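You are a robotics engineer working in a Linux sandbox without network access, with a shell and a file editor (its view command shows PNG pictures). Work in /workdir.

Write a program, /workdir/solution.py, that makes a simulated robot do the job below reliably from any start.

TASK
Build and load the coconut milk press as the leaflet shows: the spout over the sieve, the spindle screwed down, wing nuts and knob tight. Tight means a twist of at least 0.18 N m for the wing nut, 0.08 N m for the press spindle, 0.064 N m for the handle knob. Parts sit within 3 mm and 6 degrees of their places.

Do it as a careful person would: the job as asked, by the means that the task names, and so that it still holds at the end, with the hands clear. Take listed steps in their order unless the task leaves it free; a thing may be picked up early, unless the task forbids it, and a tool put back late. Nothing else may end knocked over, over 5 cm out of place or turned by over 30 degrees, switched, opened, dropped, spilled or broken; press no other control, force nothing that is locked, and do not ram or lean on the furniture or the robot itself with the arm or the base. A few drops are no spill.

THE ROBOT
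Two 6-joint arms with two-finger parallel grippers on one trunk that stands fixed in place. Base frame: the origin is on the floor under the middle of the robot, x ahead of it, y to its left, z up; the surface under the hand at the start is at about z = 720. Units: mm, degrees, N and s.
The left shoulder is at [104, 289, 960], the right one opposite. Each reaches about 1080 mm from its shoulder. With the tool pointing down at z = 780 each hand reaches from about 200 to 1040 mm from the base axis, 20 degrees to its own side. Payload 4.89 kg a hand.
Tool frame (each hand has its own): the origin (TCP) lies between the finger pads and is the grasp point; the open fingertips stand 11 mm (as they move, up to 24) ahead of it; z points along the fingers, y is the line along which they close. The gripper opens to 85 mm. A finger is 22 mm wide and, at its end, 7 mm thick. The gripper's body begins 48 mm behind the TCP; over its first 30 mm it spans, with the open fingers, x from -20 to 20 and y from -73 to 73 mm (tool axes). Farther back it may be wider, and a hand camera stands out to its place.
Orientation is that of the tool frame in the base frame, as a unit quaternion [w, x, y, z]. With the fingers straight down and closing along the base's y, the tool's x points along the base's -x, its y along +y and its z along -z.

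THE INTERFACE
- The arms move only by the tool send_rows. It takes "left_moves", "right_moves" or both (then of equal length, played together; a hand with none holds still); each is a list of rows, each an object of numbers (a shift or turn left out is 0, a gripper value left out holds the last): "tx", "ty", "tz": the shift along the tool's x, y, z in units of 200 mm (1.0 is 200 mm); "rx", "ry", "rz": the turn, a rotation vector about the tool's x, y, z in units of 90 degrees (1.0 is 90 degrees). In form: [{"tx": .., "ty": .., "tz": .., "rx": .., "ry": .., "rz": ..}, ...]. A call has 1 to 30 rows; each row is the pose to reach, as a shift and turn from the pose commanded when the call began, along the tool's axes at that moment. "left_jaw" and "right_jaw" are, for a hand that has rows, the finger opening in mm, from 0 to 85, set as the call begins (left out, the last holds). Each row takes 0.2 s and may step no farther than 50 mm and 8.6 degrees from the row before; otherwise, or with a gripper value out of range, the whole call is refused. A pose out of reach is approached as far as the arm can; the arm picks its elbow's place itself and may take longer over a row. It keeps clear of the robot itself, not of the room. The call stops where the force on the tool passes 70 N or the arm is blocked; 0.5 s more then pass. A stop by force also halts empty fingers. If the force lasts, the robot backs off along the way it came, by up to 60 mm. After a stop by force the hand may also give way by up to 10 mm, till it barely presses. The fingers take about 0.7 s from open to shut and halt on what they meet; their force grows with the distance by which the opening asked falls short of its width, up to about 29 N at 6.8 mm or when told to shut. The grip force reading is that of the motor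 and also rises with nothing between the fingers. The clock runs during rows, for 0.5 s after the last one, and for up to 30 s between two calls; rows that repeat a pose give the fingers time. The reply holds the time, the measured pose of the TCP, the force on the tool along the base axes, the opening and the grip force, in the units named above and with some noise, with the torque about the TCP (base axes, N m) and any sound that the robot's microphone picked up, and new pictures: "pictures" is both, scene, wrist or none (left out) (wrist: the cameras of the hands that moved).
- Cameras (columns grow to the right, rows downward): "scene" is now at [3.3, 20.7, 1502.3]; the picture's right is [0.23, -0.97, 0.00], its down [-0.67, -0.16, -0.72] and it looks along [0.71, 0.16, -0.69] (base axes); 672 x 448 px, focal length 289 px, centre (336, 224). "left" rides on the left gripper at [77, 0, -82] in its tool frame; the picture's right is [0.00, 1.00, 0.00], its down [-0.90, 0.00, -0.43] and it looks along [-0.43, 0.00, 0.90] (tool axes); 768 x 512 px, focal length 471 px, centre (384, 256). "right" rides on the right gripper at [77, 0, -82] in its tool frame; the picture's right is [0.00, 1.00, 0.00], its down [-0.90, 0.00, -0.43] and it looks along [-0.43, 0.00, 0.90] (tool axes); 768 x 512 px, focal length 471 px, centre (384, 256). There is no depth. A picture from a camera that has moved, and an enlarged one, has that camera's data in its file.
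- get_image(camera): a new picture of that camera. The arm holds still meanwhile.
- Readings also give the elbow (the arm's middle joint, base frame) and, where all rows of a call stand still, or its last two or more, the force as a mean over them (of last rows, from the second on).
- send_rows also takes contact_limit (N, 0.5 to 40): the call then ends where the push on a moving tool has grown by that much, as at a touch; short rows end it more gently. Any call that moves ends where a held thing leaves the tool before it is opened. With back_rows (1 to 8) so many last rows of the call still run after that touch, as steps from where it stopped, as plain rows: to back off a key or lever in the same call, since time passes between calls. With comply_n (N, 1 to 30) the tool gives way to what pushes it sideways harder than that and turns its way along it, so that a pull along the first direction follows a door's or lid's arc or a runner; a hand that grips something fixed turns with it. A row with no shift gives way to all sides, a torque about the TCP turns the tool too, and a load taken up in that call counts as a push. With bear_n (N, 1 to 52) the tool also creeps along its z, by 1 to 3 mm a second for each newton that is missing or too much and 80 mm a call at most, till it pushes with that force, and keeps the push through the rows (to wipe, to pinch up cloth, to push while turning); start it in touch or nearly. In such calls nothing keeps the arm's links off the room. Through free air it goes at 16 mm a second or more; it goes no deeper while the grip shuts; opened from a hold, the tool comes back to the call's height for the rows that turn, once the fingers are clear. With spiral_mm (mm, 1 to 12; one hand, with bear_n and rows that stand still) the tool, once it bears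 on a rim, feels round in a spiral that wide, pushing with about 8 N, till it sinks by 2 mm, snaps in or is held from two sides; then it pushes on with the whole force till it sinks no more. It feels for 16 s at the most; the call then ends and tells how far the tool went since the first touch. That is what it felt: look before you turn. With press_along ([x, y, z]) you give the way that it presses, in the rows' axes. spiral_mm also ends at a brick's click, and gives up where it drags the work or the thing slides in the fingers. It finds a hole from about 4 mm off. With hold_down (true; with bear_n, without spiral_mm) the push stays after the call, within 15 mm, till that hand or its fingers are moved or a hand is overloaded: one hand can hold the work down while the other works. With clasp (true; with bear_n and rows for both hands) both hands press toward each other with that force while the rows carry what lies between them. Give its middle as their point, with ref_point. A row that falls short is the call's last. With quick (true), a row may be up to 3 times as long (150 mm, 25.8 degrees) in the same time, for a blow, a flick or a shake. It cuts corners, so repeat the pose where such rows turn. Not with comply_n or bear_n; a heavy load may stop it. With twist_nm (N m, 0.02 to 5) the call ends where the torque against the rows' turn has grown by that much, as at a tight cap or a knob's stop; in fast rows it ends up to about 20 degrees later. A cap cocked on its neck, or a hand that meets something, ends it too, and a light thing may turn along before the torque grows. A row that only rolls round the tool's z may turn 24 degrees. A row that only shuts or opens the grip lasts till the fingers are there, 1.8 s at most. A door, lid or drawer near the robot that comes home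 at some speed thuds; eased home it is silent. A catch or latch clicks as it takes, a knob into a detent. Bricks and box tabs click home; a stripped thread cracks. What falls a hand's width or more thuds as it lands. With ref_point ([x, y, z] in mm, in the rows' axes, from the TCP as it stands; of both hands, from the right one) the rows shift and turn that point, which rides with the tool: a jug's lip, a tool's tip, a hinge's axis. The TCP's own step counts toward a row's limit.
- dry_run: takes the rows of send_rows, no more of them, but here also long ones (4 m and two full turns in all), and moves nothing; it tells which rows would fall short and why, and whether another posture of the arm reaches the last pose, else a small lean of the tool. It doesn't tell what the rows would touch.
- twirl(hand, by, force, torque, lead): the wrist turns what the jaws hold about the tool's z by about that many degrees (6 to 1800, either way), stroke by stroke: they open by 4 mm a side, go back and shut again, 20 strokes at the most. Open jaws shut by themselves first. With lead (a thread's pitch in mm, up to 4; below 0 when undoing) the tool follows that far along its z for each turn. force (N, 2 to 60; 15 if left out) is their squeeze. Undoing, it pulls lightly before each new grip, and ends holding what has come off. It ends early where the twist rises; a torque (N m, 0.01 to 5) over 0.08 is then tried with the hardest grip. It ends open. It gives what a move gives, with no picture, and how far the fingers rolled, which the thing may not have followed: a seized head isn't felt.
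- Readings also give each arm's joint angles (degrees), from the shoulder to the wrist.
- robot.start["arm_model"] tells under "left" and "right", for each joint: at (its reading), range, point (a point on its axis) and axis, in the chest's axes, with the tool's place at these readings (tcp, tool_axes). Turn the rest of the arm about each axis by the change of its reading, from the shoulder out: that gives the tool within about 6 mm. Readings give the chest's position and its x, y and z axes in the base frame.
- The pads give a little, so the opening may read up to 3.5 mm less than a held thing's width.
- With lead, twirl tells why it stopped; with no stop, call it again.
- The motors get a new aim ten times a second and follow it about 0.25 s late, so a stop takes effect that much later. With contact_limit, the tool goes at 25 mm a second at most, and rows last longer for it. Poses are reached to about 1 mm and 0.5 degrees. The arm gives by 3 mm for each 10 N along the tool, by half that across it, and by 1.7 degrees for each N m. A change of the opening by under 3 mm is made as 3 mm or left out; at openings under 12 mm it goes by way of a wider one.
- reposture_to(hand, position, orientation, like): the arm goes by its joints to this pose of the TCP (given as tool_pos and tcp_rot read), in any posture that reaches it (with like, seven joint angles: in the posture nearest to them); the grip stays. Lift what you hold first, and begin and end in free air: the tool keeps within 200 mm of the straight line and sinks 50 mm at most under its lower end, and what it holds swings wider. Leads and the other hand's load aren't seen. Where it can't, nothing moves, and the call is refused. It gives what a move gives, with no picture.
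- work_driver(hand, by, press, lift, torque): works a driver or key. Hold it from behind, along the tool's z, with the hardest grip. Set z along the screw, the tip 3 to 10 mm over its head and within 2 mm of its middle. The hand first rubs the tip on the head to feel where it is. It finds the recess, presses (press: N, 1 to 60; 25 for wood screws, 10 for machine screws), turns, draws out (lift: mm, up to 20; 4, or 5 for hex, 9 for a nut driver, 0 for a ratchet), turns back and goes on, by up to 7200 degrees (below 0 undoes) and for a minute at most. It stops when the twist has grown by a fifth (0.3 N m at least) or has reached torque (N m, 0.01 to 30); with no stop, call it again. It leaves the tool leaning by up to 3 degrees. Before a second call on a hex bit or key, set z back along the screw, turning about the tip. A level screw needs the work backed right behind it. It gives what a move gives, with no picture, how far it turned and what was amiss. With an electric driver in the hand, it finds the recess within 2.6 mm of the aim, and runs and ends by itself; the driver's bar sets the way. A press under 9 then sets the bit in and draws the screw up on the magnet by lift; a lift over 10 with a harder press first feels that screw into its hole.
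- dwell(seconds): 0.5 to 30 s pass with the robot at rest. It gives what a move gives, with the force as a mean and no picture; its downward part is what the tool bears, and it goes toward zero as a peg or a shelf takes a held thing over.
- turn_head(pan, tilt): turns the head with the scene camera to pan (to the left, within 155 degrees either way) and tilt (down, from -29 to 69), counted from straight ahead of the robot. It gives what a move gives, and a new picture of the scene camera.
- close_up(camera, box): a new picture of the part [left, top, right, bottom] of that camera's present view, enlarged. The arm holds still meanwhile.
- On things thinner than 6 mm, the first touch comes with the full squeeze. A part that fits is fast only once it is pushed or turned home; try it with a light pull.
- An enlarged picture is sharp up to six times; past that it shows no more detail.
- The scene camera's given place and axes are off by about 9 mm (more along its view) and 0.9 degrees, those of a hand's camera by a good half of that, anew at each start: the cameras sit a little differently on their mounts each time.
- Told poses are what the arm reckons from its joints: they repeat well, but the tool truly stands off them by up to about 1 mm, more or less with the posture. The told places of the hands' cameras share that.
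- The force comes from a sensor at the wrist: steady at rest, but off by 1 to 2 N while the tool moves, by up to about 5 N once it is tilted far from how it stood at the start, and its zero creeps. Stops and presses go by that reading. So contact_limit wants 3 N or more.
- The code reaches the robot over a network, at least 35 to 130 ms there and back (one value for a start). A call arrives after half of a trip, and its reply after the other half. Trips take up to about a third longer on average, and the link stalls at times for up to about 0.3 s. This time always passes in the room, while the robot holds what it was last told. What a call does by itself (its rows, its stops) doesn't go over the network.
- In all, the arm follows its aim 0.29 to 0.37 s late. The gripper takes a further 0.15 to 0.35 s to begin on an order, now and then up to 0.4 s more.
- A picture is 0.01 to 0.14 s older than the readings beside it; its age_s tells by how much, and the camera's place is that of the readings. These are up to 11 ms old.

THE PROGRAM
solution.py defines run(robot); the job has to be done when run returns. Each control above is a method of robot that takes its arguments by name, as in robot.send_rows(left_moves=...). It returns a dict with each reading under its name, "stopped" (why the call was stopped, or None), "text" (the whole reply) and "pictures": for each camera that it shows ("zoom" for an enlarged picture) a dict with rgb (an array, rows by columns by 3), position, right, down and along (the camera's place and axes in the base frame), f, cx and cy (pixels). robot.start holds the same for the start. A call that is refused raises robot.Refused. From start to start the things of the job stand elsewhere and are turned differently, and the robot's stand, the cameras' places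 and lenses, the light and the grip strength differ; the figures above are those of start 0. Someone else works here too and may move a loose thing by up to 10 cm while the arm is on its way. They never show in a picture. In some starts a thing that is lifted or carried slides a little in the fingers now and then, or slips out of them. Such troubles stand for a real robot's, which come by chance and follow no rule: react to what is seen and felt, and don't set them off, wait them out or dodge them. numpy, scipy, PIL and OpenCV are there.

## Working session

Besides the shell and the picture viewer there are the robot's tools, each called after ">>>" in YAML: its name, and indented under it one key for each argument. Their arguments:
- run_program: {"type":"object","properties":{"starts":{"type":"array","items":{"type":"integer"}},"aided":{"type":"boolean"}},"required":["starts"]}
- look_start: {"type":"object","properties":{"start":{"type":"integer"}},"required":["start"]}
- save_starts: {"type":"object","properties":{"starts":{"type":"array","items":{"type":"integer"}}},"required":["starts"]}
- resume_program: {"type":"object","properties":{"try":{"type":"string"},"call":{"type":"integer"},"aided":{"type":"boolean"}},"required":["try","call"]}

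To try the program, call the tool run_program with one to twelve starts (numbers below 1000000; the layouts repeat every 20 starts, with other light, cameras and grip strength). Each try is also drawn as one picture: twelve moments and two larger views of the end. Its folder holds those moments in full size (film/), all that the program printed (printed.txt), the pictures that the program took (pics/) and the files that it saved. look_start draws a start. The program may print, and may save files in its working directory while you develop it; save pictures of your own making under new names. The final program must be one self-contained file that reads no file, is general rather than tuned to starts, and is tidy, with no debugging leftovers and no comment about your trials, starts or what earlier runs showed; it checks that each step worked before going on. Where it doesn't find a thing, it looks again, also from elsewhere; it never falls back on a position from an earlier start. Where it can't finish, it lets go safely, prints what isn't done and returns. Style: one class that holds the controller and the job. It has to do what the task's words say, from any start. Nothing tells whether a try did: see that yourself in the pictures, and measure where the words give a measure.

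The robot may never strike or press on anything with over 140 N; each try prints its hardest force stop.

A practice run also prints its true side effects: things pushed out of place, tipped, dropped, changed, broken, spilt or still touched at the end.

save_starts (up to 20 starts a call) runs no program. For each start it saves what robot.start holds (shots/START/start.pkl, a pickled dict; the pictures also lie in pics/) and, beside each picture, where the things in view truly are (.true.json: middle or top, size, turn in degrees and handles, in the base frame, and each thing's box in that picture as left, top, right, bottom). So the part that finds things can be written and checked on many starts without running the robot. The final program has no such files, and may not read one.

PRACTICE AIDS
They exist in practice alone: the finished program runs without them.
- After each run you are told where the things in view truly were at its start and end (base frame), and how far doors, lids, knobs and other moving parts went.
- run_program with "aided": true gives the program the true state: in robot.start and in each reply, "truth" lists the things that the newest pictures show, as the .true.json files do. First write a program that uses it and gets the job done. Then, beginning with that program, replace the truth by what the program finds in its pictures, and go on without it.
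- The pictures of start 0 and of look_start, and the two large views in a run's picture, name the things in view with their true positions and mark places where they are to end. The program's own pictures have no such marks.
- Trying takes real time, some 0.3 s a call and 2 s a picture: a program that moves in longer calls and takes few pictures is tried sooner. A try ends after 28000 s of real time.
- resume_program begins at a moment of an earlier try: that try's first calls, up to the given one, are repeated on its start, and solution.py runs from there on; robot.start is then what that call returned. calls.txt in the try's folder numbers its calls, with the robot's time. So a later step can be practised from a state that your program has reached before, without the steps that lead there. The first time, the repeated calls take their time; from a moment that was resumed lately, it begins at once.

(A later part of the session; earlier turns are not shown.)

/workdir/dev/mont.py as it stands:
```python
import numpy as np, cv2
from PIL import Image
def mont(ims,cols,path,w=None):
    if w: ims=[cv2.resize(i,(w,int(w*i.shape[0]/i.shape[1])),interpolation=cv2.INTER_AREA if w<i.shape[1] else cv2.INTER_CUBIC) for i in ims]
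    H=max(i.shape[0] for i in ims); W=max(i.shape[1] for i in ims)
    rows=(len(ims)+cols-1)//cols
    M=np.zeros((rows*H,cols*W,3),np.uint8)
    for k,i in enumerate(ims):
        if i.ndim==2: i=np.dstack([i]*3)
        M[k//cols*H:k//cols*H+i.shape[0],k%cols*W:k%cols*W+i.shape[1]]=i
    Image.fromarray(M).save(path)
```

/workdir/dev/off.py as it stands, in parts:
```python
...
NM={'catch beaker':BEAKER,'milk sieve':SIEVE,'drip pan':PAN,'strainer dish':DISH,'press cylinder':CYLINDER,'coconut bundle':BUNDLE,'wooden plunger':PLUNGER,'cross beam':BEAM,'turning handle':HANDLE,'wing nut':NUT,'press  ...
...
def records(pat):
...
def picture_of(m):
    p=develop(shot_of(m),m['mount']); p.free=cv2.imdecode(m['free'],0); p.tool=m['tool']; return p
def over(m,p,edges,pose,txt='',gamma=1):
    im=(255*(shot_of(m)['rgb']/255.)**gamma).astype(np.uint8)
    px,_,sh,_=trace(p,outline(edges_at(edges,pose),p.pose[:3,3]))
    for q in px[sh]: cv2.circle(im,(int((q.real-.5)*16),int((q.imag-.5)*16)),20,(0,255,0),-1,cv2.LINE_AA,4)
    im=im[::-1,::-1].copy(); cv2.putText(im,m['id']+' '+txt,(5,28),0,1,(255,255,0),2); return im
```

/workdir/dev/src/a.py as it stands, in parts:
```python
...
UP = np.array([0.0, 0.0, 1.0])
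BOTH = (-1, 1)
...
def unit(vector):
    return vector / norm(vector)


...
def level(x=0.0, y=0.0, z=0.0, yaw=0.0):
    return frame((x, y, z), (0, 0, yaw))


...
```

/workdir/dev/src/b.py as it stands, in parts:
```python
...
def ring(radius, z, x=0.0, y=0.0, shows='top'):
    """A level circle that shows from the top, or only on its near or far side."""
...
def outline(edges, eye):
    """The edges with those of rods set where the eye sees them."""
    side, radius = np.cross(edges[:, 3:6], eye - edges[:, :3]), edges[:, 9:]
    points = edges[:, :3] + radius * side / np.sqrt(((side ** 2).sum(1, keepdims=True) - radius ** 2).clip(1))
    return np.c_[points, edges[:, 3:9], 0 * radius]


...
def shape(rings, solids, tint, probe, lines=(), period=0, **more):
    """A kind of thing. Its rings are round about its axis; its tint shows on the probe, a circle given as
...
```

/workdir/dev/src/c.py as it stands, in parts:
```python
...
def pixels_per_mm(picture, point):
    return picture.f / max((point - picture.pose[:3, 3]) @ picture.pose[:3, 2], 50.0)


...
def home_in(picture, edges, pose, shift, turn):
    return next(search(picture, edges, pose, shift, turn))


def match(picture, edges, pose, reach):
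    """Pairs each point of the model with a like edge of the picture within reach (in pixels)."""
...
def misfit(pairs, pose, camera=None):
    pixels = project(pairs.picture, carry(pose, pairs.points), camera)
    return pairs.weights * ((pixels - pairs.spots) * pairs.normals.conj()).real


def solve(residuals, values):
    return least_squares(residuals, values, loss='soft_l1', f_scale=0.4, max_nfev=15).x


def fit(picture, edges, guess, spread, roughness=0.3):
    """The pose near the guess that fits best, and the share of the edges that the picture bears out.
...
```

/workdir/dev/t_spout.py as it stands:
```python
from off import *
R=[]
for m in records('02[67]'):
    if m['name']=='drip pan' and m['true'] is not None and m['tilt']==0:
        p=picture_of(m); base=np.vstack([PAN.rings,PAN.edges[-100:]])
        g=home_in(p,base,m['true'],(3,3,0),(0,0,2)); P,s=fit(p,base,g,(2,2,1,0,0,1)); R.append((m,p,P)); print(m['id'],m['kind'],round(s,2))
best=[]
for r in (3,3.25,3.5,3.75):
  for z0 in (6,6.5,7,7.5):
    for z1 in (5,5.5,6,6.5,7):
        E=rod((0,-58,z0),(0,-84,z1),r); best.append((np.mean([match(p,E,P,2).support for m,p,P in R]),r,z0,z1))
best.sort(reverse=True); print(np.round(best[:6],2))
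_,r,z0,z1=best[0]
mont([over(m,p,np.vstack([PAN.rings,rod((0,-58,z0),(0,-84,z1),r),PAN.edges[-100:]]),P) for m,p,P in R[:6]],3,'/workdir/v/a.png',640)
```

View /workdir/v/a.png

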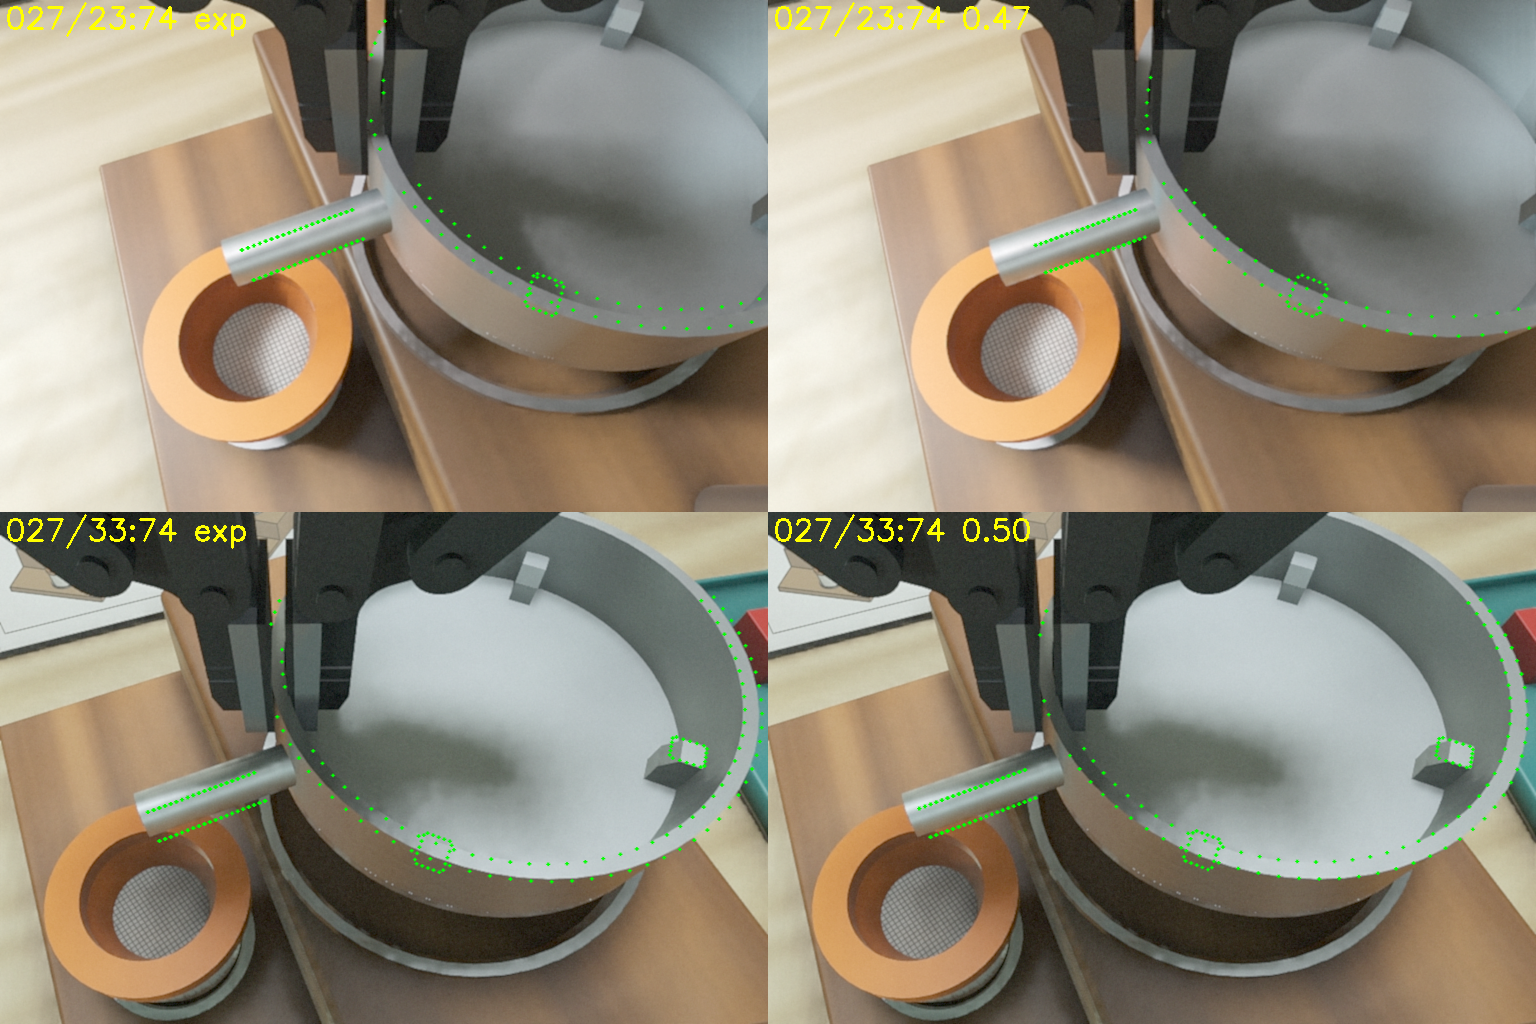

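```bash
cd /workdir/dev; sed -i 's/for r in (3,3.25,3.5,3.75)/for r in (4.5,4.75,5,5.25,5.5)/; s/in (6,6.5,7,7.5)/in (7,8,9,10,11)/; s/in (5,5.5,6,6.5,7)/in (5,6,7,8,9,10)/' t_spout.py; python3 t_spout.py | tail -6
cat > t_dims.py <<'EOF'
# joint fit of shape dimensions over close-ups; each picture has its own x,y,yaw at the true height
from off import *
def dims(name,build,x0,pats,kinds=('hover','held','stand'),maxn=14,zfix=None):
    R=[]
    for m in (m for pat in pats for m in records(pat)):
        if m['name']==name and m['true'] is not None and m['tilt']<=1 and m['kind'] in kinds and abs(m['true'][2,3]-m['expected'][2,3])<1.6:
            R.append(m)
    R=R[::max(1,len(R)//maxn)]; S=[]
    x=np.array(x0,float); per=NM[name].period
    for m in R:
        p=picture_of(m); g=m['expected'].copy()
        if m['kind']=='stand': g[2,3]=m['true'][2,3]
        g=home_in(p,build(x),g,(4,4,0),(0,0,per/2 if m['kind']!='held' and per<360 else 0)); S.append([m,p,fit(p,build(x),g,(2,2,0,0,0,2 if per else 0),.6)[0]])
    for it in range(6):
        tol=(.8,.6,.5,.4,.3,.3)[it]; J=[];r=[]
        for k,(m,p,P) in enumerate(S):
            P=S[k][2]=fit(p,build(x),P,(2,2,0,0,0,2 if per else 0),tol)[0]
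            eye=(inv(P)@p.pose)[:3,3]; E=outline(build(x),eye); ppm=pixels_per_mm(p,P[:3,3])
            pr=match(p,E,P,tol*ppm); idx=cKDTree(E[:,:3]).query(pr.points)[1]
            def res(x,d):
                q=Record(**vars(pr)); q.points=outline(build(x),eye)[idx,:3]; return misfit(q,P@level(d[0],d[1],0,d[2]))/ppm
            r0=res(x,(0,0,0)); j=np.zeros((len(r0),len(x)+3*len(S)))
            for i in range(len(x)): j[:,i]=(res(x+1e-4*np.eye(len(x))[i],(0,0,0))-r0)/1e-4
            for i in range(3): j[:,len(x)+3*k+i]=(res(x,1e-4*np.eye(3)[i])-r0)/1e-4
            w=1/np.sqrt(1+(r0/.15)**2); J.append(j*w[:,None]); r.append(r0*w)
        J=np.vstack(J); r=np.concatenate(r); d=-np.linalg.solve(J.T@J+.3*np.eye(J.shape[1]),J.T@r); x=x+d[:len(x)]
    out=[]
    for m,p,P in S:
        Q,s=fit(p,build(x),P,(2,2,2,1,1,2 if per else 0)); out.append('%s %.2f dz%.1f'%(m['kind'][:2],s,Q[2,3]-P[2,3]))
    print(name,x.round(2).tolist()); print('  ',*out,sep=' | ')
    return x,S
def L(a,b,n,f=UP,beside=0.):
    a,b=np.array(a,float),np.array(b,float); sh=(np.arange(n)[:,None]+.5)/n
    return np.c_[a+sh*(b-a),np.tile(np.r_[unit(b-a),f,beside],(n,1))]
def RG(r,z,n,shows='top',x=0):
    e=ring(n/4+.01,z,shows=shows); e[:,:2]*=r/(n/4+.01); e[:,0]+=x; return e
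if __name__=='__main__':
    def nut(x): return np.vstack([RG(x[0],x[1],34),RG(x[2],x[1],20)]+[L((s*a,t*x[3],b),(s*c,t*x[3],d),6) for s in BOTH for t in BOTH for a,b,c,d in ((6.5,x[4],10.5,x[5]),(11.5,x[6],17,x[7]))])
    x,S=dims('wing nut',nut,[8.55,9.6,4.2,1.85,11,19,20.4,20.4],['027'])
    mont([over(m,p,nut(x),P,'',.6) for m,p,P in S[::2][:6]],3,'/workdir/v/a.png',640)
EOF
python3 t_dims.py
```

```text
[[ 0.43  5.5  11.   10.  ]
 [ 0.43  4.75 11.   10.  ]
 [ 0.43  4.5  11.   10.  ]
 [ 0.4   5.   11.   10.  ]
 [ 0.4   4.5  11.    9.  ]
 [ 0.4   4.5  10.   10.  ]]
wing nut [8.55, 9.66, 4.31, 1.92, 11.06, 19.0, 19.17, 19.78]
   | ho 0.84 dz-0.5 | he 0.78 dz-0.3 | ho 0.82 dz0.5 | he 0.81 dz-0.1 | st 0.90 dz0.8 | st 0.89 dz-0.3 | ho 0.89 dz0.0 | he 0.86 dz-0.5 | ho 0.91 dz0.1 | he 0.87 dz-0.5 | ho 0.87 dz0.7 | he 0.84 dz-0.0 | ho 0.92 dz0.3 | he 0.84 dz-0.4 | ho 0.91 dz-0.1 | he 0.85 dz-0.3
```

View /workdir/v/a.png

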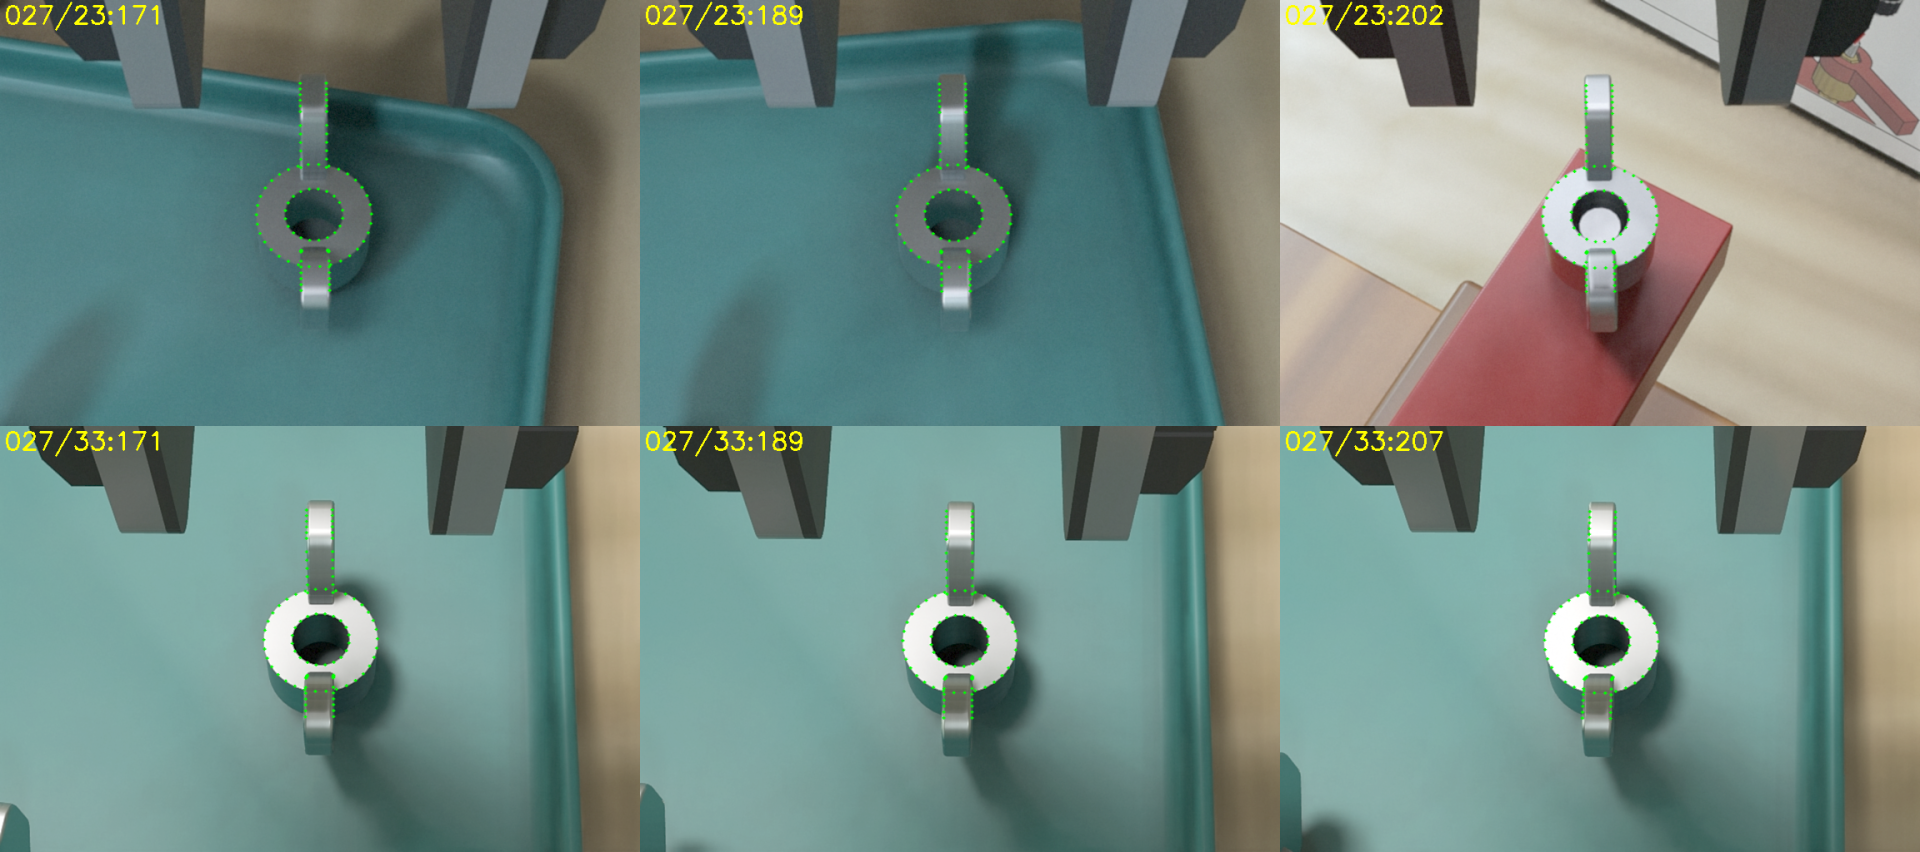

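```bash
cd /workdir; ls; wc -l dev/src/*.py dev/wrap.py; cat build.sh; cat dev/src/a.py dev/src/b.py
```

```text
__pycache__
build.sh
dev
last.sh
lg.sh
pics
runs
shots
solution.py
start0
tl.py
v
   83 dev/src/a.py
  237 dev/src/b.py
  216 dev/src/c.py
  127 dev/src/d.py
  538 dev/src/e.py
   97 dev/wrap.py
 1298 total
cd /workdir; cat dev/src/[a-e].py > solution.py; if [ "$1" != final ]; then cat dev/wrap.py >> solution.py; fi; python3 -m py_compile solution.py && wc -l solution.py
"""Builds and loads the coconut milk press.

Every part is found by fitting a model of its edges to pictures of the hand cameras, measured again in
the fingers, set down under a force limit and checked in a further picture. Threads are turned until
the wrist feels the twist asked for. Units: mm, degrees, N; poses are 4 x 4 matrices in the base frame,
and a point of a picture is the complex number column + row * 1j.
"""
import itertools
from types import SimpleNamespace as Record

import cv2
import numpy as np
from numpy.linalg import inv, norm
from scipy.optimize import least_squares
from scipy.spatial import cKDTree
from scipy.spatial.transform import Rotation

TABLE = 720.0
TRAY_FLOOR = 4.0
UP = np.array([0.0, 0.0, 1.0])
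BOTH = (-1, 1)
SIDES = {'left': 1, 'right': -1}


# ---------------------------------------------------------------------------------------------- poses

def unit(vector):
    return vector / norm(vector)


def wrap(angle, period=360.0):
    return (angle + period / 2) % period - period / 2


def sine(angle):
    return np.sin(np.radians(angle))


def frame(position=(0, 0, 0), turn=(0, 0, 0)):
    """The pose with this position and rotation vector."""
    pose = np.eye(4)
    pose[:3, :3] = Rotation.from_rotvec(turn, degrees=True).as_matrix()
    pose[:3, 3] = position
    return pose


def level(x=0.0, y=0.0, z=0.0, yaw=0.0):
    return frame((x, y, z), (0, 0, yaw))


def raised(pose, height):
    return level(z=height) @ pose


def turn_of(pose):
    return Rotation.from_matrix(pose[:3, :3]).as_rotvec(degrees=True)


def yaw_of(pose):
    return np.degrees(np.arctan2(-pose[0, 1], pose[1, 1]))


def tilt_of(pose):
    return np.degrees(np.arccos(np.clip(pose[2, 2], -1, 1)))


def apart(one, other):
    """The level distance between two poses."""
    return norm(one[:2, 3] - other[:2, 3])


def carry(pose, points):
    return points @ pose[:3, :3].T + pose[:3, 3]


def lattice(*axes):
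    return np.array(np.meshgrid(*axes, indexing='ij'), float).reshape(len(axes), -1).T


def ticks(half_range, step):
    return np.arange(-(half_range // step), half_range // step + 1) * step


# --------------------------------------------------------------------------------------------- shapes
# Edges are rows of point, tangent, the side from which they show, and how far beside the point they
# show on a round rod. Solids are upright prisms with a rounded rectangle as their outline: rows of x, y,
# yaw, two half lengths, radius, wall, bottom and top.

def ring(radius, z, x=0.0, y=0.0, shows='top'):
    """A level circle that shows from the top, or only on its near or far side."""
    count = int(np.clip(4 * radius, 20, 90))
    angles = (np.arange(count) + 0.5) * 2 * np.pi / count
    outward = np.c_[np.cos(angles), np.sin(angles), np.zeros(count)]
    facing = {'top': 0 * outward + UP, 'near': outward, 'far': -outward}[shows]
    return np.c_[outward * radius + (x, y, z), np.cross(UP, outward), facing, np.zeros(count)]


def line(start, end, facing=UP, beside=0.0):
    start, end = np.array(start, float), np.array(end, float)
    count = int(np.clip(norm(end - start) / 1.3, 5, 35))
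    shares = (np.arange(count)[:, None] + 0.5) / count
    return np.c_[start + shares * (end - start), np.tile(np.r_[unit(end - start), facing, beside], (count, 1))]


def rod(start, end, radius):
    return np.vstack([line(start, end, beside=side * radius) for side in BOTH])


def rectangle(a, b, z, corner=0.0):
    return np.vstack([line((corner - a, s * b, z), (a - corner, s * b, z)) for s in BOTH]
                     + [line((s * a, corner - b, z), (s * a, b - corner, z)) for s in BOTH])


def hexagon(across_flats, z, shows='top'):
    flat = line((across_flats / 2, -0.29 * across_flats, z), (across_flats / 2, 0.29 * across_flats, z),
                UP if shows == 'top' else (1, 0, 0))
    return np.vstack([edges_at(flat, level(yaw=yaw)) for yaw in range(0, 360, 60)])


def edges_at(edges, pose):
    turn = pose[:3, :3].T
    return np.c_[carry(pose, edges[:, :3]), edges[:, 3:6] @ turn, edges[:, 6:9] @ turn, edges[:, 9]]


def outline(edges, eye):
    """The edges with those of rods set where the eye sees them."""
    side, radius = np.cross(edges[:, 3:6], eye - edges[:, :3]), edges[:, 9:]
    points = edges[:, :3] + radius * side / np.sqrt(((side ** 2).sum(1, keepdims=True) - radius ** 2).clip(1))
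    return np.c_[points, edges[:, 3:9], 0 * radius]


def solid(radius, top, a=0.0, b=0.0, x=0.0, y=0.0, wall=1e4, bottom=0.0):
    return np.array([[x, y, 0.0, a, b, radius, wall, bottom, top]])


def solids_at(solids, pose):
    moved = solids.copy()
    moved[:, :2] = carry(pose, solids[:, :3] * (1, 1, 0))[:, :2]
    moved[:, 2] += yaw_of(pose)
    moved[:, 7:] += pose[2, 3]
    return moved


def outside(points, solids):
    """How far each point lies outside the outline of each solid, seen from above."""
    x, y, yaw, a, b, radius = solids.T[:6]
    local = (points[..., :1] - x + 1j * (points[..., 1:2] - y)) * np.exp(-1j * np.radians(yaw))
    dx, dy = abs(local.real) - a, abs(local.imag) - b
    return np.hypot(dx.clip(0), dy.clip(0)) + np.maximum(dx, dy).clip(None, 0) - radius


def needed_rise(points, solids, beside, above):
    """How far the points have to rise to pass beside or above all solids by these margins."""
    points = points[points[:, 2] < solids[:, 8].max() + above]
    distance = outside(points, solids)
    close = np.maximum(distance, -solids[:, 6] - distance) < beside
    return np.max(solids[:, 8] + above - points[:, 2:], where=close, initial=0.0)


def in_sight(edges, solids, eye):
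    """The edges that no solid hides from the eye."""
    shown = np.ones(len(edges), bool)
    points = edges[:, :3]
    for one in solids:
        wall, bottom, top = one[6:]
        heights = np.linspace(np.maximum(points[:, 2], bottom), top, 12)
        rays = points + (eye - points) * ((heights - points[:, 2]) / (eye[2] - points[:, 2]))[..., None]
        distance = outside(rays, one[None])[..., 0]
        shown &= (points[:, 2] > top - 3) | (distance.min(0) > -1) | (distance.max(0) < 1 - wall)
    return edges[shown]


def tip_reach(opening):
    """How far the fingertips stand ahead of the TCP."""
    return np.interp(opening, (0, 12, 25, 40, 56, 70, 85), (24.2, 24.5, 23.9, 22.7, 20.0, 16.6, 11.0))


def block(*bounds):
    return lattice(*(np.linspace(low, high, int((high - low) / 8) + 2) for low, high in bounds))


def finger_points(opening, side):
    tip, pad = tip_reach(opening), opening / 2
    return np.vstack([block((-11, 11), (pad, pad + 7), (tip - 9, tip)),
                      block((-11, 11), (pad, pad + 14), (tip - 39, tip - 9)),
                      block((-20, 20), (pad + 8, 63 + opening / 8.5), (-90, -15))]) * (1, side, 1)


def hand_points(opening):
    """Points all over the gripper and its camera, in the tool's frame."""
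    return np.vstack([finger_points(opening, side) for side in BOTH]
                     + [block((-20, 20), (-45, 45), (-56, -48)), block((-54, 98), (-16, 16), (-98, -83)),
                        block((-38, 38), (-38, 38), (-110, -102)), block((-38, 38), (-38, 38), (-165, -160))])


def grip(width, tips, squeeze=0.0, yaws=range(0, 360, 15), spots=((0, 0),)):
    """A way to hold a part: the height of the fingertips over its foot, the headings that the hand may
    have, and where it may stand, across and along its closing line, from the part's axis."""
    opening = min(width + 10, 85)
    return Record(width=width, tips=tips, squeeze=squeeze, open=opening,
                  stances=[level(yaw=yaw) @ level(*spot) for spot in spots for yaw in yaws],
                  points=np.vstack([hand_points(opening)] + [finger_points(width, side) for side in BOTH]))


def holding(way, lean):
    """The tool's pose over a stance of a grip, leaning about its closing line."""
    height = way.tips + 11 * abs(sine(lean)) + 4 * sine(90 - lean)
    return frame((0, 0, height), (0, 180 - lean, 0)) @ level(z=4 - tip_reach(way.width))


def shape(rings, solids, tint, probe, lines=(), period=0, **more):
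    """A kind of thing. Its rings are round about its axis; its tint shows on the probe, a circle given as
    radius and height; it looks the same after a turn by period, which is 0 for a round thing."""
    edges, solids = np.vstack([*rings, *lines]), np.vstack(solids)
    hull = np.vstack([edges[:, :3], edges[:, :3] * (1, 1, 0)])
    return Record(**{**dict(rings=np.vstack(rings), edges=edges, solids=solids, hull=hull, tint=tint,
                            probe=ring(*probe)[:, :3], period=period, height=solids[:, 8].max(),
                            support=0.45, roughness=0.3, mark=None, count=1, entry=0.0, fall=0.0, high_grip=None, thread=None), **more})


def thread(pitch, twist, snug):
    """A thread of six turns. The running down ends at the twist snug, the tightening at twist (N m)."""
    return Record(pitch=pitch, turns=6, twist=twist, snug=snug)


# Tints: bounds of log(red / green), log(blue / green) and brightness.
TEAL = ((-2.0, -0.13), (-0.22, 0.25), (20, 256))
WHITE = ((-0.25, 0.15), (-0.25, 0.2), (70, 256))
STEEL = ((-0.4, 0.15), (-0.25, 0.3), (35, 256))
ORANGE = ((0.1, 1.2), (-2.0, -0.08), (60, 256))
BLUE = ((-1.8, -0.1), (0.1, 1.2), (40, 256))
BROWN = ((0.03, 0.8), (-1.0, 0.08), (15, 256))
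RED = ((0.12, 2.5), (-0.4, 0.3), (20, 256))
BRASS = ((-0.1, 0.7), (-2.5, 0.03), (25, 256))
BLACK = ((-0.35, 0.25), (-0.25, 0.35), (0, 80))

POSTS = (-88.0, 88.0)
STAND = shape(
    rings=[ring(58.2, 61.6), ring(54.7, 61.6)],
    lines=[ring(27.8, 16.8, y=-96), ring(24.2, 16.8, y=-96), rectangle(115, 60, 55.7)]
    + [ring(radius, z, x=x) for x in POSTS for radius, z in ((7.1, 164.9), (3.0, 194.9))],
    solids=[solid(0, 58, 115, 60), solid(0, 14, 115, 40, y=-100), solid(58, 62, wall=3),
            solid(27.5, 17, y=-96, wall=3)]
    + [solid(radius, top, x=x) for x in POSTS for radius, top in ((7, 165), (4, 195))],
    tint=BROWN, probe=(40, 58), period=360, support=0.5)
TRAY = Record(edges=rectangle(137.3, 149.8, 9.5, corner=25), solids=solid(12, 12, 125.5, 138, wall=5))
HOLDER = solid(16, 22)

# entry: how far a part slides into its place; fall: how far over its place it may be let go, where the
# fingers can't follow it in; high_grip: a way to shift it where the proper grip is blocked.
BEAKER = shape(
    rings=[ring(27.6, 36), ring(24.15, 36), ring(22.2, 0, shows='near')], solids=[solid(27.6, 36, wall=3.4)],
    tint=WHITE, probe=(25.9, 36), hand='left', grip=grip(54, 18, squeeze=49), entry=3)
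SIEVE = shape(
    rings=[ring(29.1, 21), ring(19.35, 21), ring(29.1, 14.2, shows='near')], solids=[solid(29, 21, wall=9.7)],
    tint=ORANGE, probe=(24, 21), hand='left', grip=grip(57.6, 12.5, squeeze=52), entry=14, fall=4)
SPOUT = rod((0, -58, 7), (0, -85, 6), 3.5)
PAN = shape(
    rings=[ring(52.1, 26.1), ring(48.8, 26.1)], mark=SPOUT,
    lines=[SPOUT, SPOUT] + [edges_at(rectangle(3.7, 3, 14), level(yaw=yaw) @ level(45)) for yaw in range(45, 360, 90)],
    solids=[solid(52.1, 26, wall=3.3), solid(4, 10, b=15, y=-68, bottom=2)],
    tint=STEEL, probe=(50.5, 26), period=360, support=0.4, hand='left', entry=4,
    grip=grip(4, 9, yaws=[s * yaw for s in BOTH for yaw in (22, 68, 90, 112, 158)], spots=((0, 50.5), (0, -50.5))))
DISH = shape(
    rings=[ring(40.6, 18.8), ring(38.4, 18.8), ring(40.3, 0, shows='near')], solids=[solid(40.6, 19, wall=2.2)],
    tint=BLUE, probe=(39.5, 19), hand='left', grip=grip(80.8, 12.5, squeeze=74), entry=22, fall=18)
CYLINDER = shape(
    rings=[ring(36.2, 66), ring(33, 66), ring(36.2, 0, shows='near')], solids=[solid(36.2, 66, wall=3.2)],
    tint=STEEL, probe=(34.6, 66), hand='left', grip=grip(72, 44, squeeze=65), entry=17)
BUNDLE = shape(
    rings=[ring(27.65, 25.1, shows='far'), ring(27.8, 4.8, shows='near'), ring(6.3, 36.5)],
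    solids=[solid(28, 36)], tint=WHITE, probe=(14, 33), support=0.3, roughness=0.9,
    hand='left', grip=grip(55.6, 16, squeeze=52), entry=66, fall=62)
PLUNGER = shape(
    rings=[ring(32.2, 7.4), ring(10.7, 39.3), ring(31.8, 0, shows='near')], solids=[solid(32, 8), solid(11, 40)],
    tint=BROWN, probe=(24, 7.5), hand='right', grip=grip(22, 28, squeeze=15), entry=30, fall=10)
BEAM = shape(
    rings=[ring(6.55, 15.4)], lines=[rectangle(104.9, 14.9, 15.3)] + [ring(4.7, 15.3, x=x) for x in POSTS],
    solids=[solid(0, 16, 105, 15)], tint=RED, probe=(11, 16), period=180, hand='right', entry=30,
    grip=grip(30, 2.5, yaws=(0, 180), spots=((0, 0), (-50, 0), (50, 0))), high_grip=grip(30, 10, yaws=(0, 180)))
NUT = shape(
    rings=[ring(8.55, 9.6), ring(4.2, 9.6)],
    lines=[line((s * x0, t * 1.85, z0), (s * x1, t * 1.85, z1)) for s in BOTH for t in BOTH
           for x0, z0, x1, z1 in ((6.5, 11, 10.5, 19), (11.5, 20.4, 17, 20.4))],
    solids=[solid(8.5, 10), solid(2, 21, a=17, bottom=4)], tint=STEEL, probe=(6.4, 10), period=180, count=2,
    hand='right', entry=6.5, thread=thread(1.25, twist=0.3, snug=0.1),
    grip=grip(16.7, 2, yaws=(0, 180)), high_grip=grip(4, 11.5, yaws=(0, 180)))
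SPINDLE = shape(
    rings=[ring(13.6, 58.8), ring(13.6, 45, shows='near'), ring(2, 80.8)],
    lines=[hexagon(13, 68.3), hexagon(10.5, 69.8), hexagon(13, 58.8, shows='near')],
    solids=[solid(13.6, 59, bottom=45), solid(7.4, 70), solid(3, 81)], tint=BRASS, probe=(10.8, 59), period=60,
    support=0.35, hand='right', grip=grip(26.8, 46), entry=27.5, thread=thread(1.75, twist=0.15, snug=0.08))
HANDLE = shape(
    rings=[ring(14.05, 10.4)],
    lines=[hexagon(13.4, 10.4)] + [line((s * 57.6, -4, 8.9), (s * 57.6, 4, 8.9)) for s in BOTH]
    + [line((s * 16, t * 5.7, 8.9), (s * 56, t * 5.7, 8.9)) for s in BOTH for t in BOTH],
    solids=[solid(14, 11), solid(6, 10, a=52)], tint=RED, probe=(11, 11), period=180, hand='right', entry=22,
    grip=grip(28.2, 2, yaws=(0, 180)), high_grip=grip(11.4, 4.5, yaws=(0, 180), spots=((-30, 0), (30, 0), (-46, 0), (46, 0))))
KNOB = shape(
    rings=[ring(12.5, 14.3), ring(12.5, 0, shows='near')], solids=[solid(13, 18)], tint=BLACK, probe=(9, 16),
    support=0.35, hand='right', entry=5, thread=thread(1.0, twist=0.12, snug=0.08),
    grip=grip(25.4, 2), high_grip=grip(25.4, 9))

# The leaflet's steps: the part, its place in the stand's frame, and the step that it is centred on.
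STEPS = [Record(name=name, part=part, place=level(*place), base=base) for name, part, place, base in (
    ('catch beaker', BEAKER, (0, -96, 14), None),
    ('milk sieve', SIEVE, (0, -96, 36), 'catch beaker'),
    ('drip pan', PAN, (0, 0, 58), None),
    ('strainer dish', DISH, (0, 0, 62), 'drip pan'),
    ('press cylinder', CYLINDER, (0, 0, 67), 'strainer dish'),
    ('coconut bundle', BUNDLE, (0, 0, 67), 'press cylinder'),
    ('plunger', PLUNGER, (0, 0, 103), 'press cylinder'),
    ('cross beam', BEAM, (0, 0, 165), None),
    ('first wing nut', NUT, (POSTS[0], 0, 181), None),
    ('second wing nut', NUT, (POSTS[1], 0, 181), None),
    ('press spindle', SPINDLE, (0, 0, 143.3), 'cross beam'),
    ('turning handle', HANDLE, (0, 0, 202.8), 'press spindle'),
    ('handle knob', KNOB, (0, 0, 214), 'press spindle'))]
```

```bash
cd /workdir; cat dev/src/c.py
```

```text
# --------------------------------------------------------------------------------------------- vision

def camera_of(shot, mount=np.eye(4)):
    """The camera of a picture; mount is the correction of its told pose."""
    told = np.eye(4)
    told[:3] = np.c_[shot['right'], shot['down'], shot['along'], shot['position']]
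    told = frame(told[:3, 3], turn_of(told))
    return Record(told=told, pose=told @ mount, f=shot['f'], centre=shot['cx'] + 1j * shot['cy'],
                  free=np.ones(shot['rgb'].shape[:2], np.uint8))


def develop(shot, mount=np.eye(4)):
    """A picture with its camera and the places and directions of the edges in it."""
    picture = camera_of(shot, mount)
    picture.rgb = cv2.GaussianBlur(shot['rgb'].astype(np.float32), (0, 0), 1.0)
    tensor = ((cv2.Sobel(picture.rgb, -1, 1, 0) + 1j * cv2.Sobel(picture.rgb, -1, 0, 1)) ** 2).sum(2)
    strength, normal = np.sqrt(abs(tensor)).astype(np.float32), np.exp(0.5j * np.angle(tensor))
    rows, columns = np.indices(strength.shape)
    pixel = columns + 1j * rows
    ahead, behind = (cv2.remap(strength, at.real.astype(np.float32), at.imag.astype(np.float32), cv2.INTER_LINEAR)
                     for at in (pixel + normal, pixel - normal))
    grain = max(np.median(strength), 1.0)
    crest = (strength > ahead) & (strength > behind) & (strength > 2.5 * grain)
    strength, ahead, behind, picture.normals = strength[crest], ahead[crest], behind[crest], normal[crest]
    summit = (ahead - behind) / (2 * (2 * strength - ahead - behind))
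    picture.spots = pixel[crest] + (0.5 + 0.5j) + picture.normals * summit
    picture.weights = strength ** 2 / (strength ** 2 + (4 * grain) ** 2)
    picture.tree = cKDTree(np.c_[picture.spots.real, picture.spots.imag])
    picture.field = np.zeros((*crest.shape, 1), np.complex64)
    picture.field[crest, 0] = picture.weights * picture.normals ** 2
    return picture


def project(picture, points, pose=None):
    pose = picture.pose if pose is None else pose
    seen = (points - pose[:3, 3]) @ pose[:3, :3]
    return picture.centre + picture.f * (seen[..., 0] + 1j * seen[..., 1]) / np.maximum(seen[..., 2], 10.0)


def pixels_per_mm(picture, point):
    return picture.f / max((point - picture.pose[:3, 3]) @ picture.pose[:3, 2], 50.0)


def sample(image, pixels):
    """The values of an image at these points, and whether each point lies within it."""
    rows, columns = image.shape[:2]
    inside = (abs(pixels.real - columns / 2) < columns / 2 - 3) & (abs(pixels.imag - rows / 2) < rows / 2 - 3)
    pixels = np.where(inside, pixels, 0)
    return image[pixels.imag.astype(int), pixels.real.astype(int)], inside


def blank_out(picture, points):
    """Marks the part of a picture that a body with these points covers."""
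    pixels = project(picture, points)
    cv2.fillConvexPoly(picture.free, cv2.convexHull(np.c_[pixels.real, pixels.imag].astype(np.int32)), 0)


def has_tint(colours, tint):
    red, green, blue = np.moveaxis(np.log(colours + 5), -1, 0)
    values = red - green, blue - green, colours.max(-1)
    return np.all([(low < value) & (value < high) for value, (low, high) in zip(values, tint)], axis=0)


def trace(picture, edges, shifts=np.zeros(3)):
    """Where the edges lie in a picture, their normals there, which of them show, and which face the camera."""
    points = edges[:, :3] + shifts[..., None, :]
    pixels = project(picture, points)
    normals = 1j * (project(picture, points + 0.1 * edges[:, 3:6]) - pixels)
    free, inside = sample(picture.free, pixels)
    facing = ((picture.pose[:3, 3] - points) * edges[:, 6:9]).sum(-1) > 0
    return pixels, normals / np.maximum(abs(normals), 1e-9), facing & inside & (free > 0), facing


def agreement(picture, edges, pose, turns, shifts, step):
    """How well the picture's edges agree with the model, to within step, for each turn and each shift."""
    blur = max(0.6 * step * pixels_per_mm(picture, pose[:3, 3]), 1.0)
    field = cv2.GaussianBlur(picture.field.view(np.float32), (0, 0), blur).view(np.complex64)[..., 0] * 2.5 * blur
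    edges, scores = edges[::1 + len(edges) // 120], []
    for turn in turns:
        turned = outline(edges_at(edges, pose @ frame(turn=turn)), picture.pose[:3, 3])
        for some in np.array_split(shifts @ pose[:3, :3].T, 1 + len(shifts) // 4000):
            pixels, normals, shown, facing = trace(picture, turned, some)
            along = (sample(field, pixels)[0] * normals.conj() ** 2).real.clip(-0.3, 1)
            scores.append(np.where(shown, along, 0.2 * facing).sum(-1) / (facing.sum(-1) + 1))
    return np.concatenate(scores).reshape(len(turns), -1)


def search(picture, edges, pose, shift, turn, step=None):
    """Yields likely poses within these shifts along, and turns about, the axes of the given one."""
    lever = np.radians(np.percentile(norm(edges[:, :2], axis=1), 90))
    ranges = np.r_[shift, np.multiply(turn, lever)]
    step = step or max(np.max(shift) / 8, 1.5)
    shifts, turns = (lattice(*(ticks(half, step) for half in three)) for three in (ranges[:3], ranges[3:]))
    scores = agreement(picture, edges, pose, turns / lever, shifts, step)
    while scores.max() > -1:
        best_turn, best_shift = np.unravel_index(scores.argmax(), scores.shape)
        found, finer = pose @ frame(shifts[best_shift], turns[best_turn] / lever), np.minimum(ranges, step)
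        if step * pixels_per_mm(picture, found[:3, 3]) > 4:
            found = next(search(picture, edges, found, finer[:3], finer[3:] / lever, step / 2))
        yield found
        scores[np.ix_(norm(turns - turns[best_turn], axis=1) < 4.5 * step,
                      norm(shifts - shifts[best_shift], axis=1) < 2.5 * step)] = -1


def home_in(picture, edges, pose, shift, turn):
    return next(search(picture, edges, pose, shift, turn))


def match(picture, edges, pose, reach):
    """Pairs each point of the model with a like edge of the picture within reach (in pixels)."""
    edges = outline(edges, (inv(pose) @ picture.pose)[:3, 3])
    pixels, normals, shown, facing = trace(picture, edges_at(edges, pose))
    distance, near = picture.tree.query(np.c_[pixels.real, pixels.imag], k=12)
    crosswise = normals.conj()[:, None]
    across = ((picture.spots[near] - pixels[:, None]) * crosswise).real
    alike = (abs((picture.normals[near] * crosswise).real) > 0.9) & (distance < reach + 1) & shown[:, None]
    merit = alike * picture.weights[near] * (1 - (across / reach) ** 2).clip(0)
    paired = merit.any(1)
    best = near[np.arange(len(near)), merit.argmax(1)][paired]
    return Record(picture=picture, points=edges[paired, :3], normals=normals[paired], spots=picture.spots[best],
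                  weights=picture.weights[best], support=merit.max(1).sum() / max(shown.sum(), facing.sum() / 2 + 1))


def misfit(pairs, pose, camera=None):
    pixels = project(pairs.picture, carry(pose, pairs.points), camera)
    return pairs.weights * ((pixels - pairs.spots) * pairs.normals.conj()).real


def solve(residuals, values):
    return least_squares(residuals, values, loss='soft_l1', f_scale=0.4, max_nfev=15).x


def fit(picture, edges, guess, spread, roughness=0.3):
    """The pose near the guess that fits best, and the share of the edges that the picture bears out.
    spread tells how far each of the three shifts and three turns may be off; 0 holds it."""
    spread, values = np.array(spread, float), np.zeros(6)
    fine = max(1.3, roughness * pixels_per_mm(picture, guess[:3, 3]))

    def moved(by):
        return guess @ frame(by[:3] * spread[:3], by[3:] * spread[3:])

    for reach in (fine + 3, fine + 1.5, fine + 0.5, fine):
        pairs = match(picture, edges, moved(values), reach)
        values = solve(lambda by: np.r_[misfit(pairs, moved(by)), by], values)
    return moved(values), match(picture, edges, moved(values), fine).support


def best_of(fits):
    return max(fits, key=lambda one: one[1])


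def measure(picture, part, expected, shift, turn, axes=None):
    """The pose of a part and its support. The part is taken to be at the expected height and tilt unless
    a pose within the ranges fits clearly better; these hold along the given axes, else along its own."""
    axes = expected if axes is None else axes
    inner, twist = inv(axes) @ expected, 3 if part.period else 0

    def fitted(guess, free):
        return fit(picture, part.edges, guess, (2, 2, 2 * free, free, free, twist), part.roughness)

    guesses = itertools.islice(search(picture, edges_at(part.edges, inner), axes, shift, turn), 4)
    pose, support = best_of(fitted(guess @ inner, 1) for guess in guesses)
    off = inv(expected) @ pose
    flat = expected @ level(off[0, 3], off[1, 3], 0, yaw_of(off))
    sight = inv(flat) @ picture.pose[:, 3]
    flat = flat @ level(*(-off[2, 3] * sight[:2] / (sight[2] - part.height)))
    nearby = home_in(picture, part.edges, expected, (3, 3, 0), (0, 0, 2 * twist))
    plain, bonus = [fitted(guess, 0) for guess in (expected, nearby, flat)], (0.14, 0.12, 0.08)
    return max(zip(plain + [(pose, support)], bonus + (0,)), key=lambda one: one[0][1] + one[1])[0]


def detect(picture, part, middle, radius, floor_at):
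    """The poses of all things of a kind that stand within radius of middle, the surest first."""
    step = max(norm(part.rings[0, :2]) / 10, 2.5)
    shifts = lattice(ticks(radius, step), ticks(radius, step), [0])
    shifts = shifts[sample(picture.free, project(picture, carry(middle, shifts) + part.probe[0, 2] * UP))[1]]
    scores = agreement(picture, part.rings[::1 + len(part.rings) // 45], middle, [(0, 0, 0)], shifts, step)[0]
    found = []
    for _ in range(30):
        best = scores.argmax()
        if scores[best] < 0.25 or len(found) >= part.count + 3:
            break
        scores[norm(shifts - shifts[best], axis=1) < 12] = 0
        pose = home_in(picture, part.rings, middle @ frame(shifts[best]), (step, step, 0), (0, 0, 0))
        colours, inside = sample(picture.rgb, project(picture, carry(pose, part.probe)))
        if inside.any() and has_tint(np.median(colours[inside], axis=0), part.tint):
            pose[2, 3] = floor_at(pose)
            pose = home_in(picture, part.edges, pose, (3, 3, 0), (0, 0, part.period / 2))
            pose, support = fit(picture, part.edges, pose, (2, 2, 0, 0, 0, 3 if part.period else 0))
            if part.mark is None or match(picture, part.mark, pose, 1.5).support > 0.3:
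                found.append((pose, support))
    return [pose for pose, support in sorted(found, key=lambda one: -one[1]) if support >= part.support]


def calibrate(pictures, edges, poses):
    """From pictures of one thing and its pose in each: its true pose and the camera's mount."""
    first, values = level(*poses[0][:2, 3], TABLE, yaw_of(poses[0])), np.zeros(9)
    leeway = np.array([10, 10, 10, 1.2, 1.2, 1.2])

    def unpack(by):
        return first @ level(by[0], by[1], 0, by[2]), frame(by[3:6], by[6:])

    def residuals(by):
        thing, mount = unpack(by)
        return np.concatenate([misfit(one, thing, one.picture.told @ mount) for one in pairs] + [by[3:] / leeway])

    for reach in (2, 2, 3, 2, 1.5, 1.3):
        pairs = [match(picture, edges, pose, reach) for picture, pose in zip(pictures, poses)]
        values = solve(residuals, solve(residuals, values))
        pose, mount = unpack(values)
        poses = [pose] * len(pictures)
        for picture in pictures:
            picture.pose = picture.told @ mount
    return pose, mount, min(one.support for one in pairs)
```

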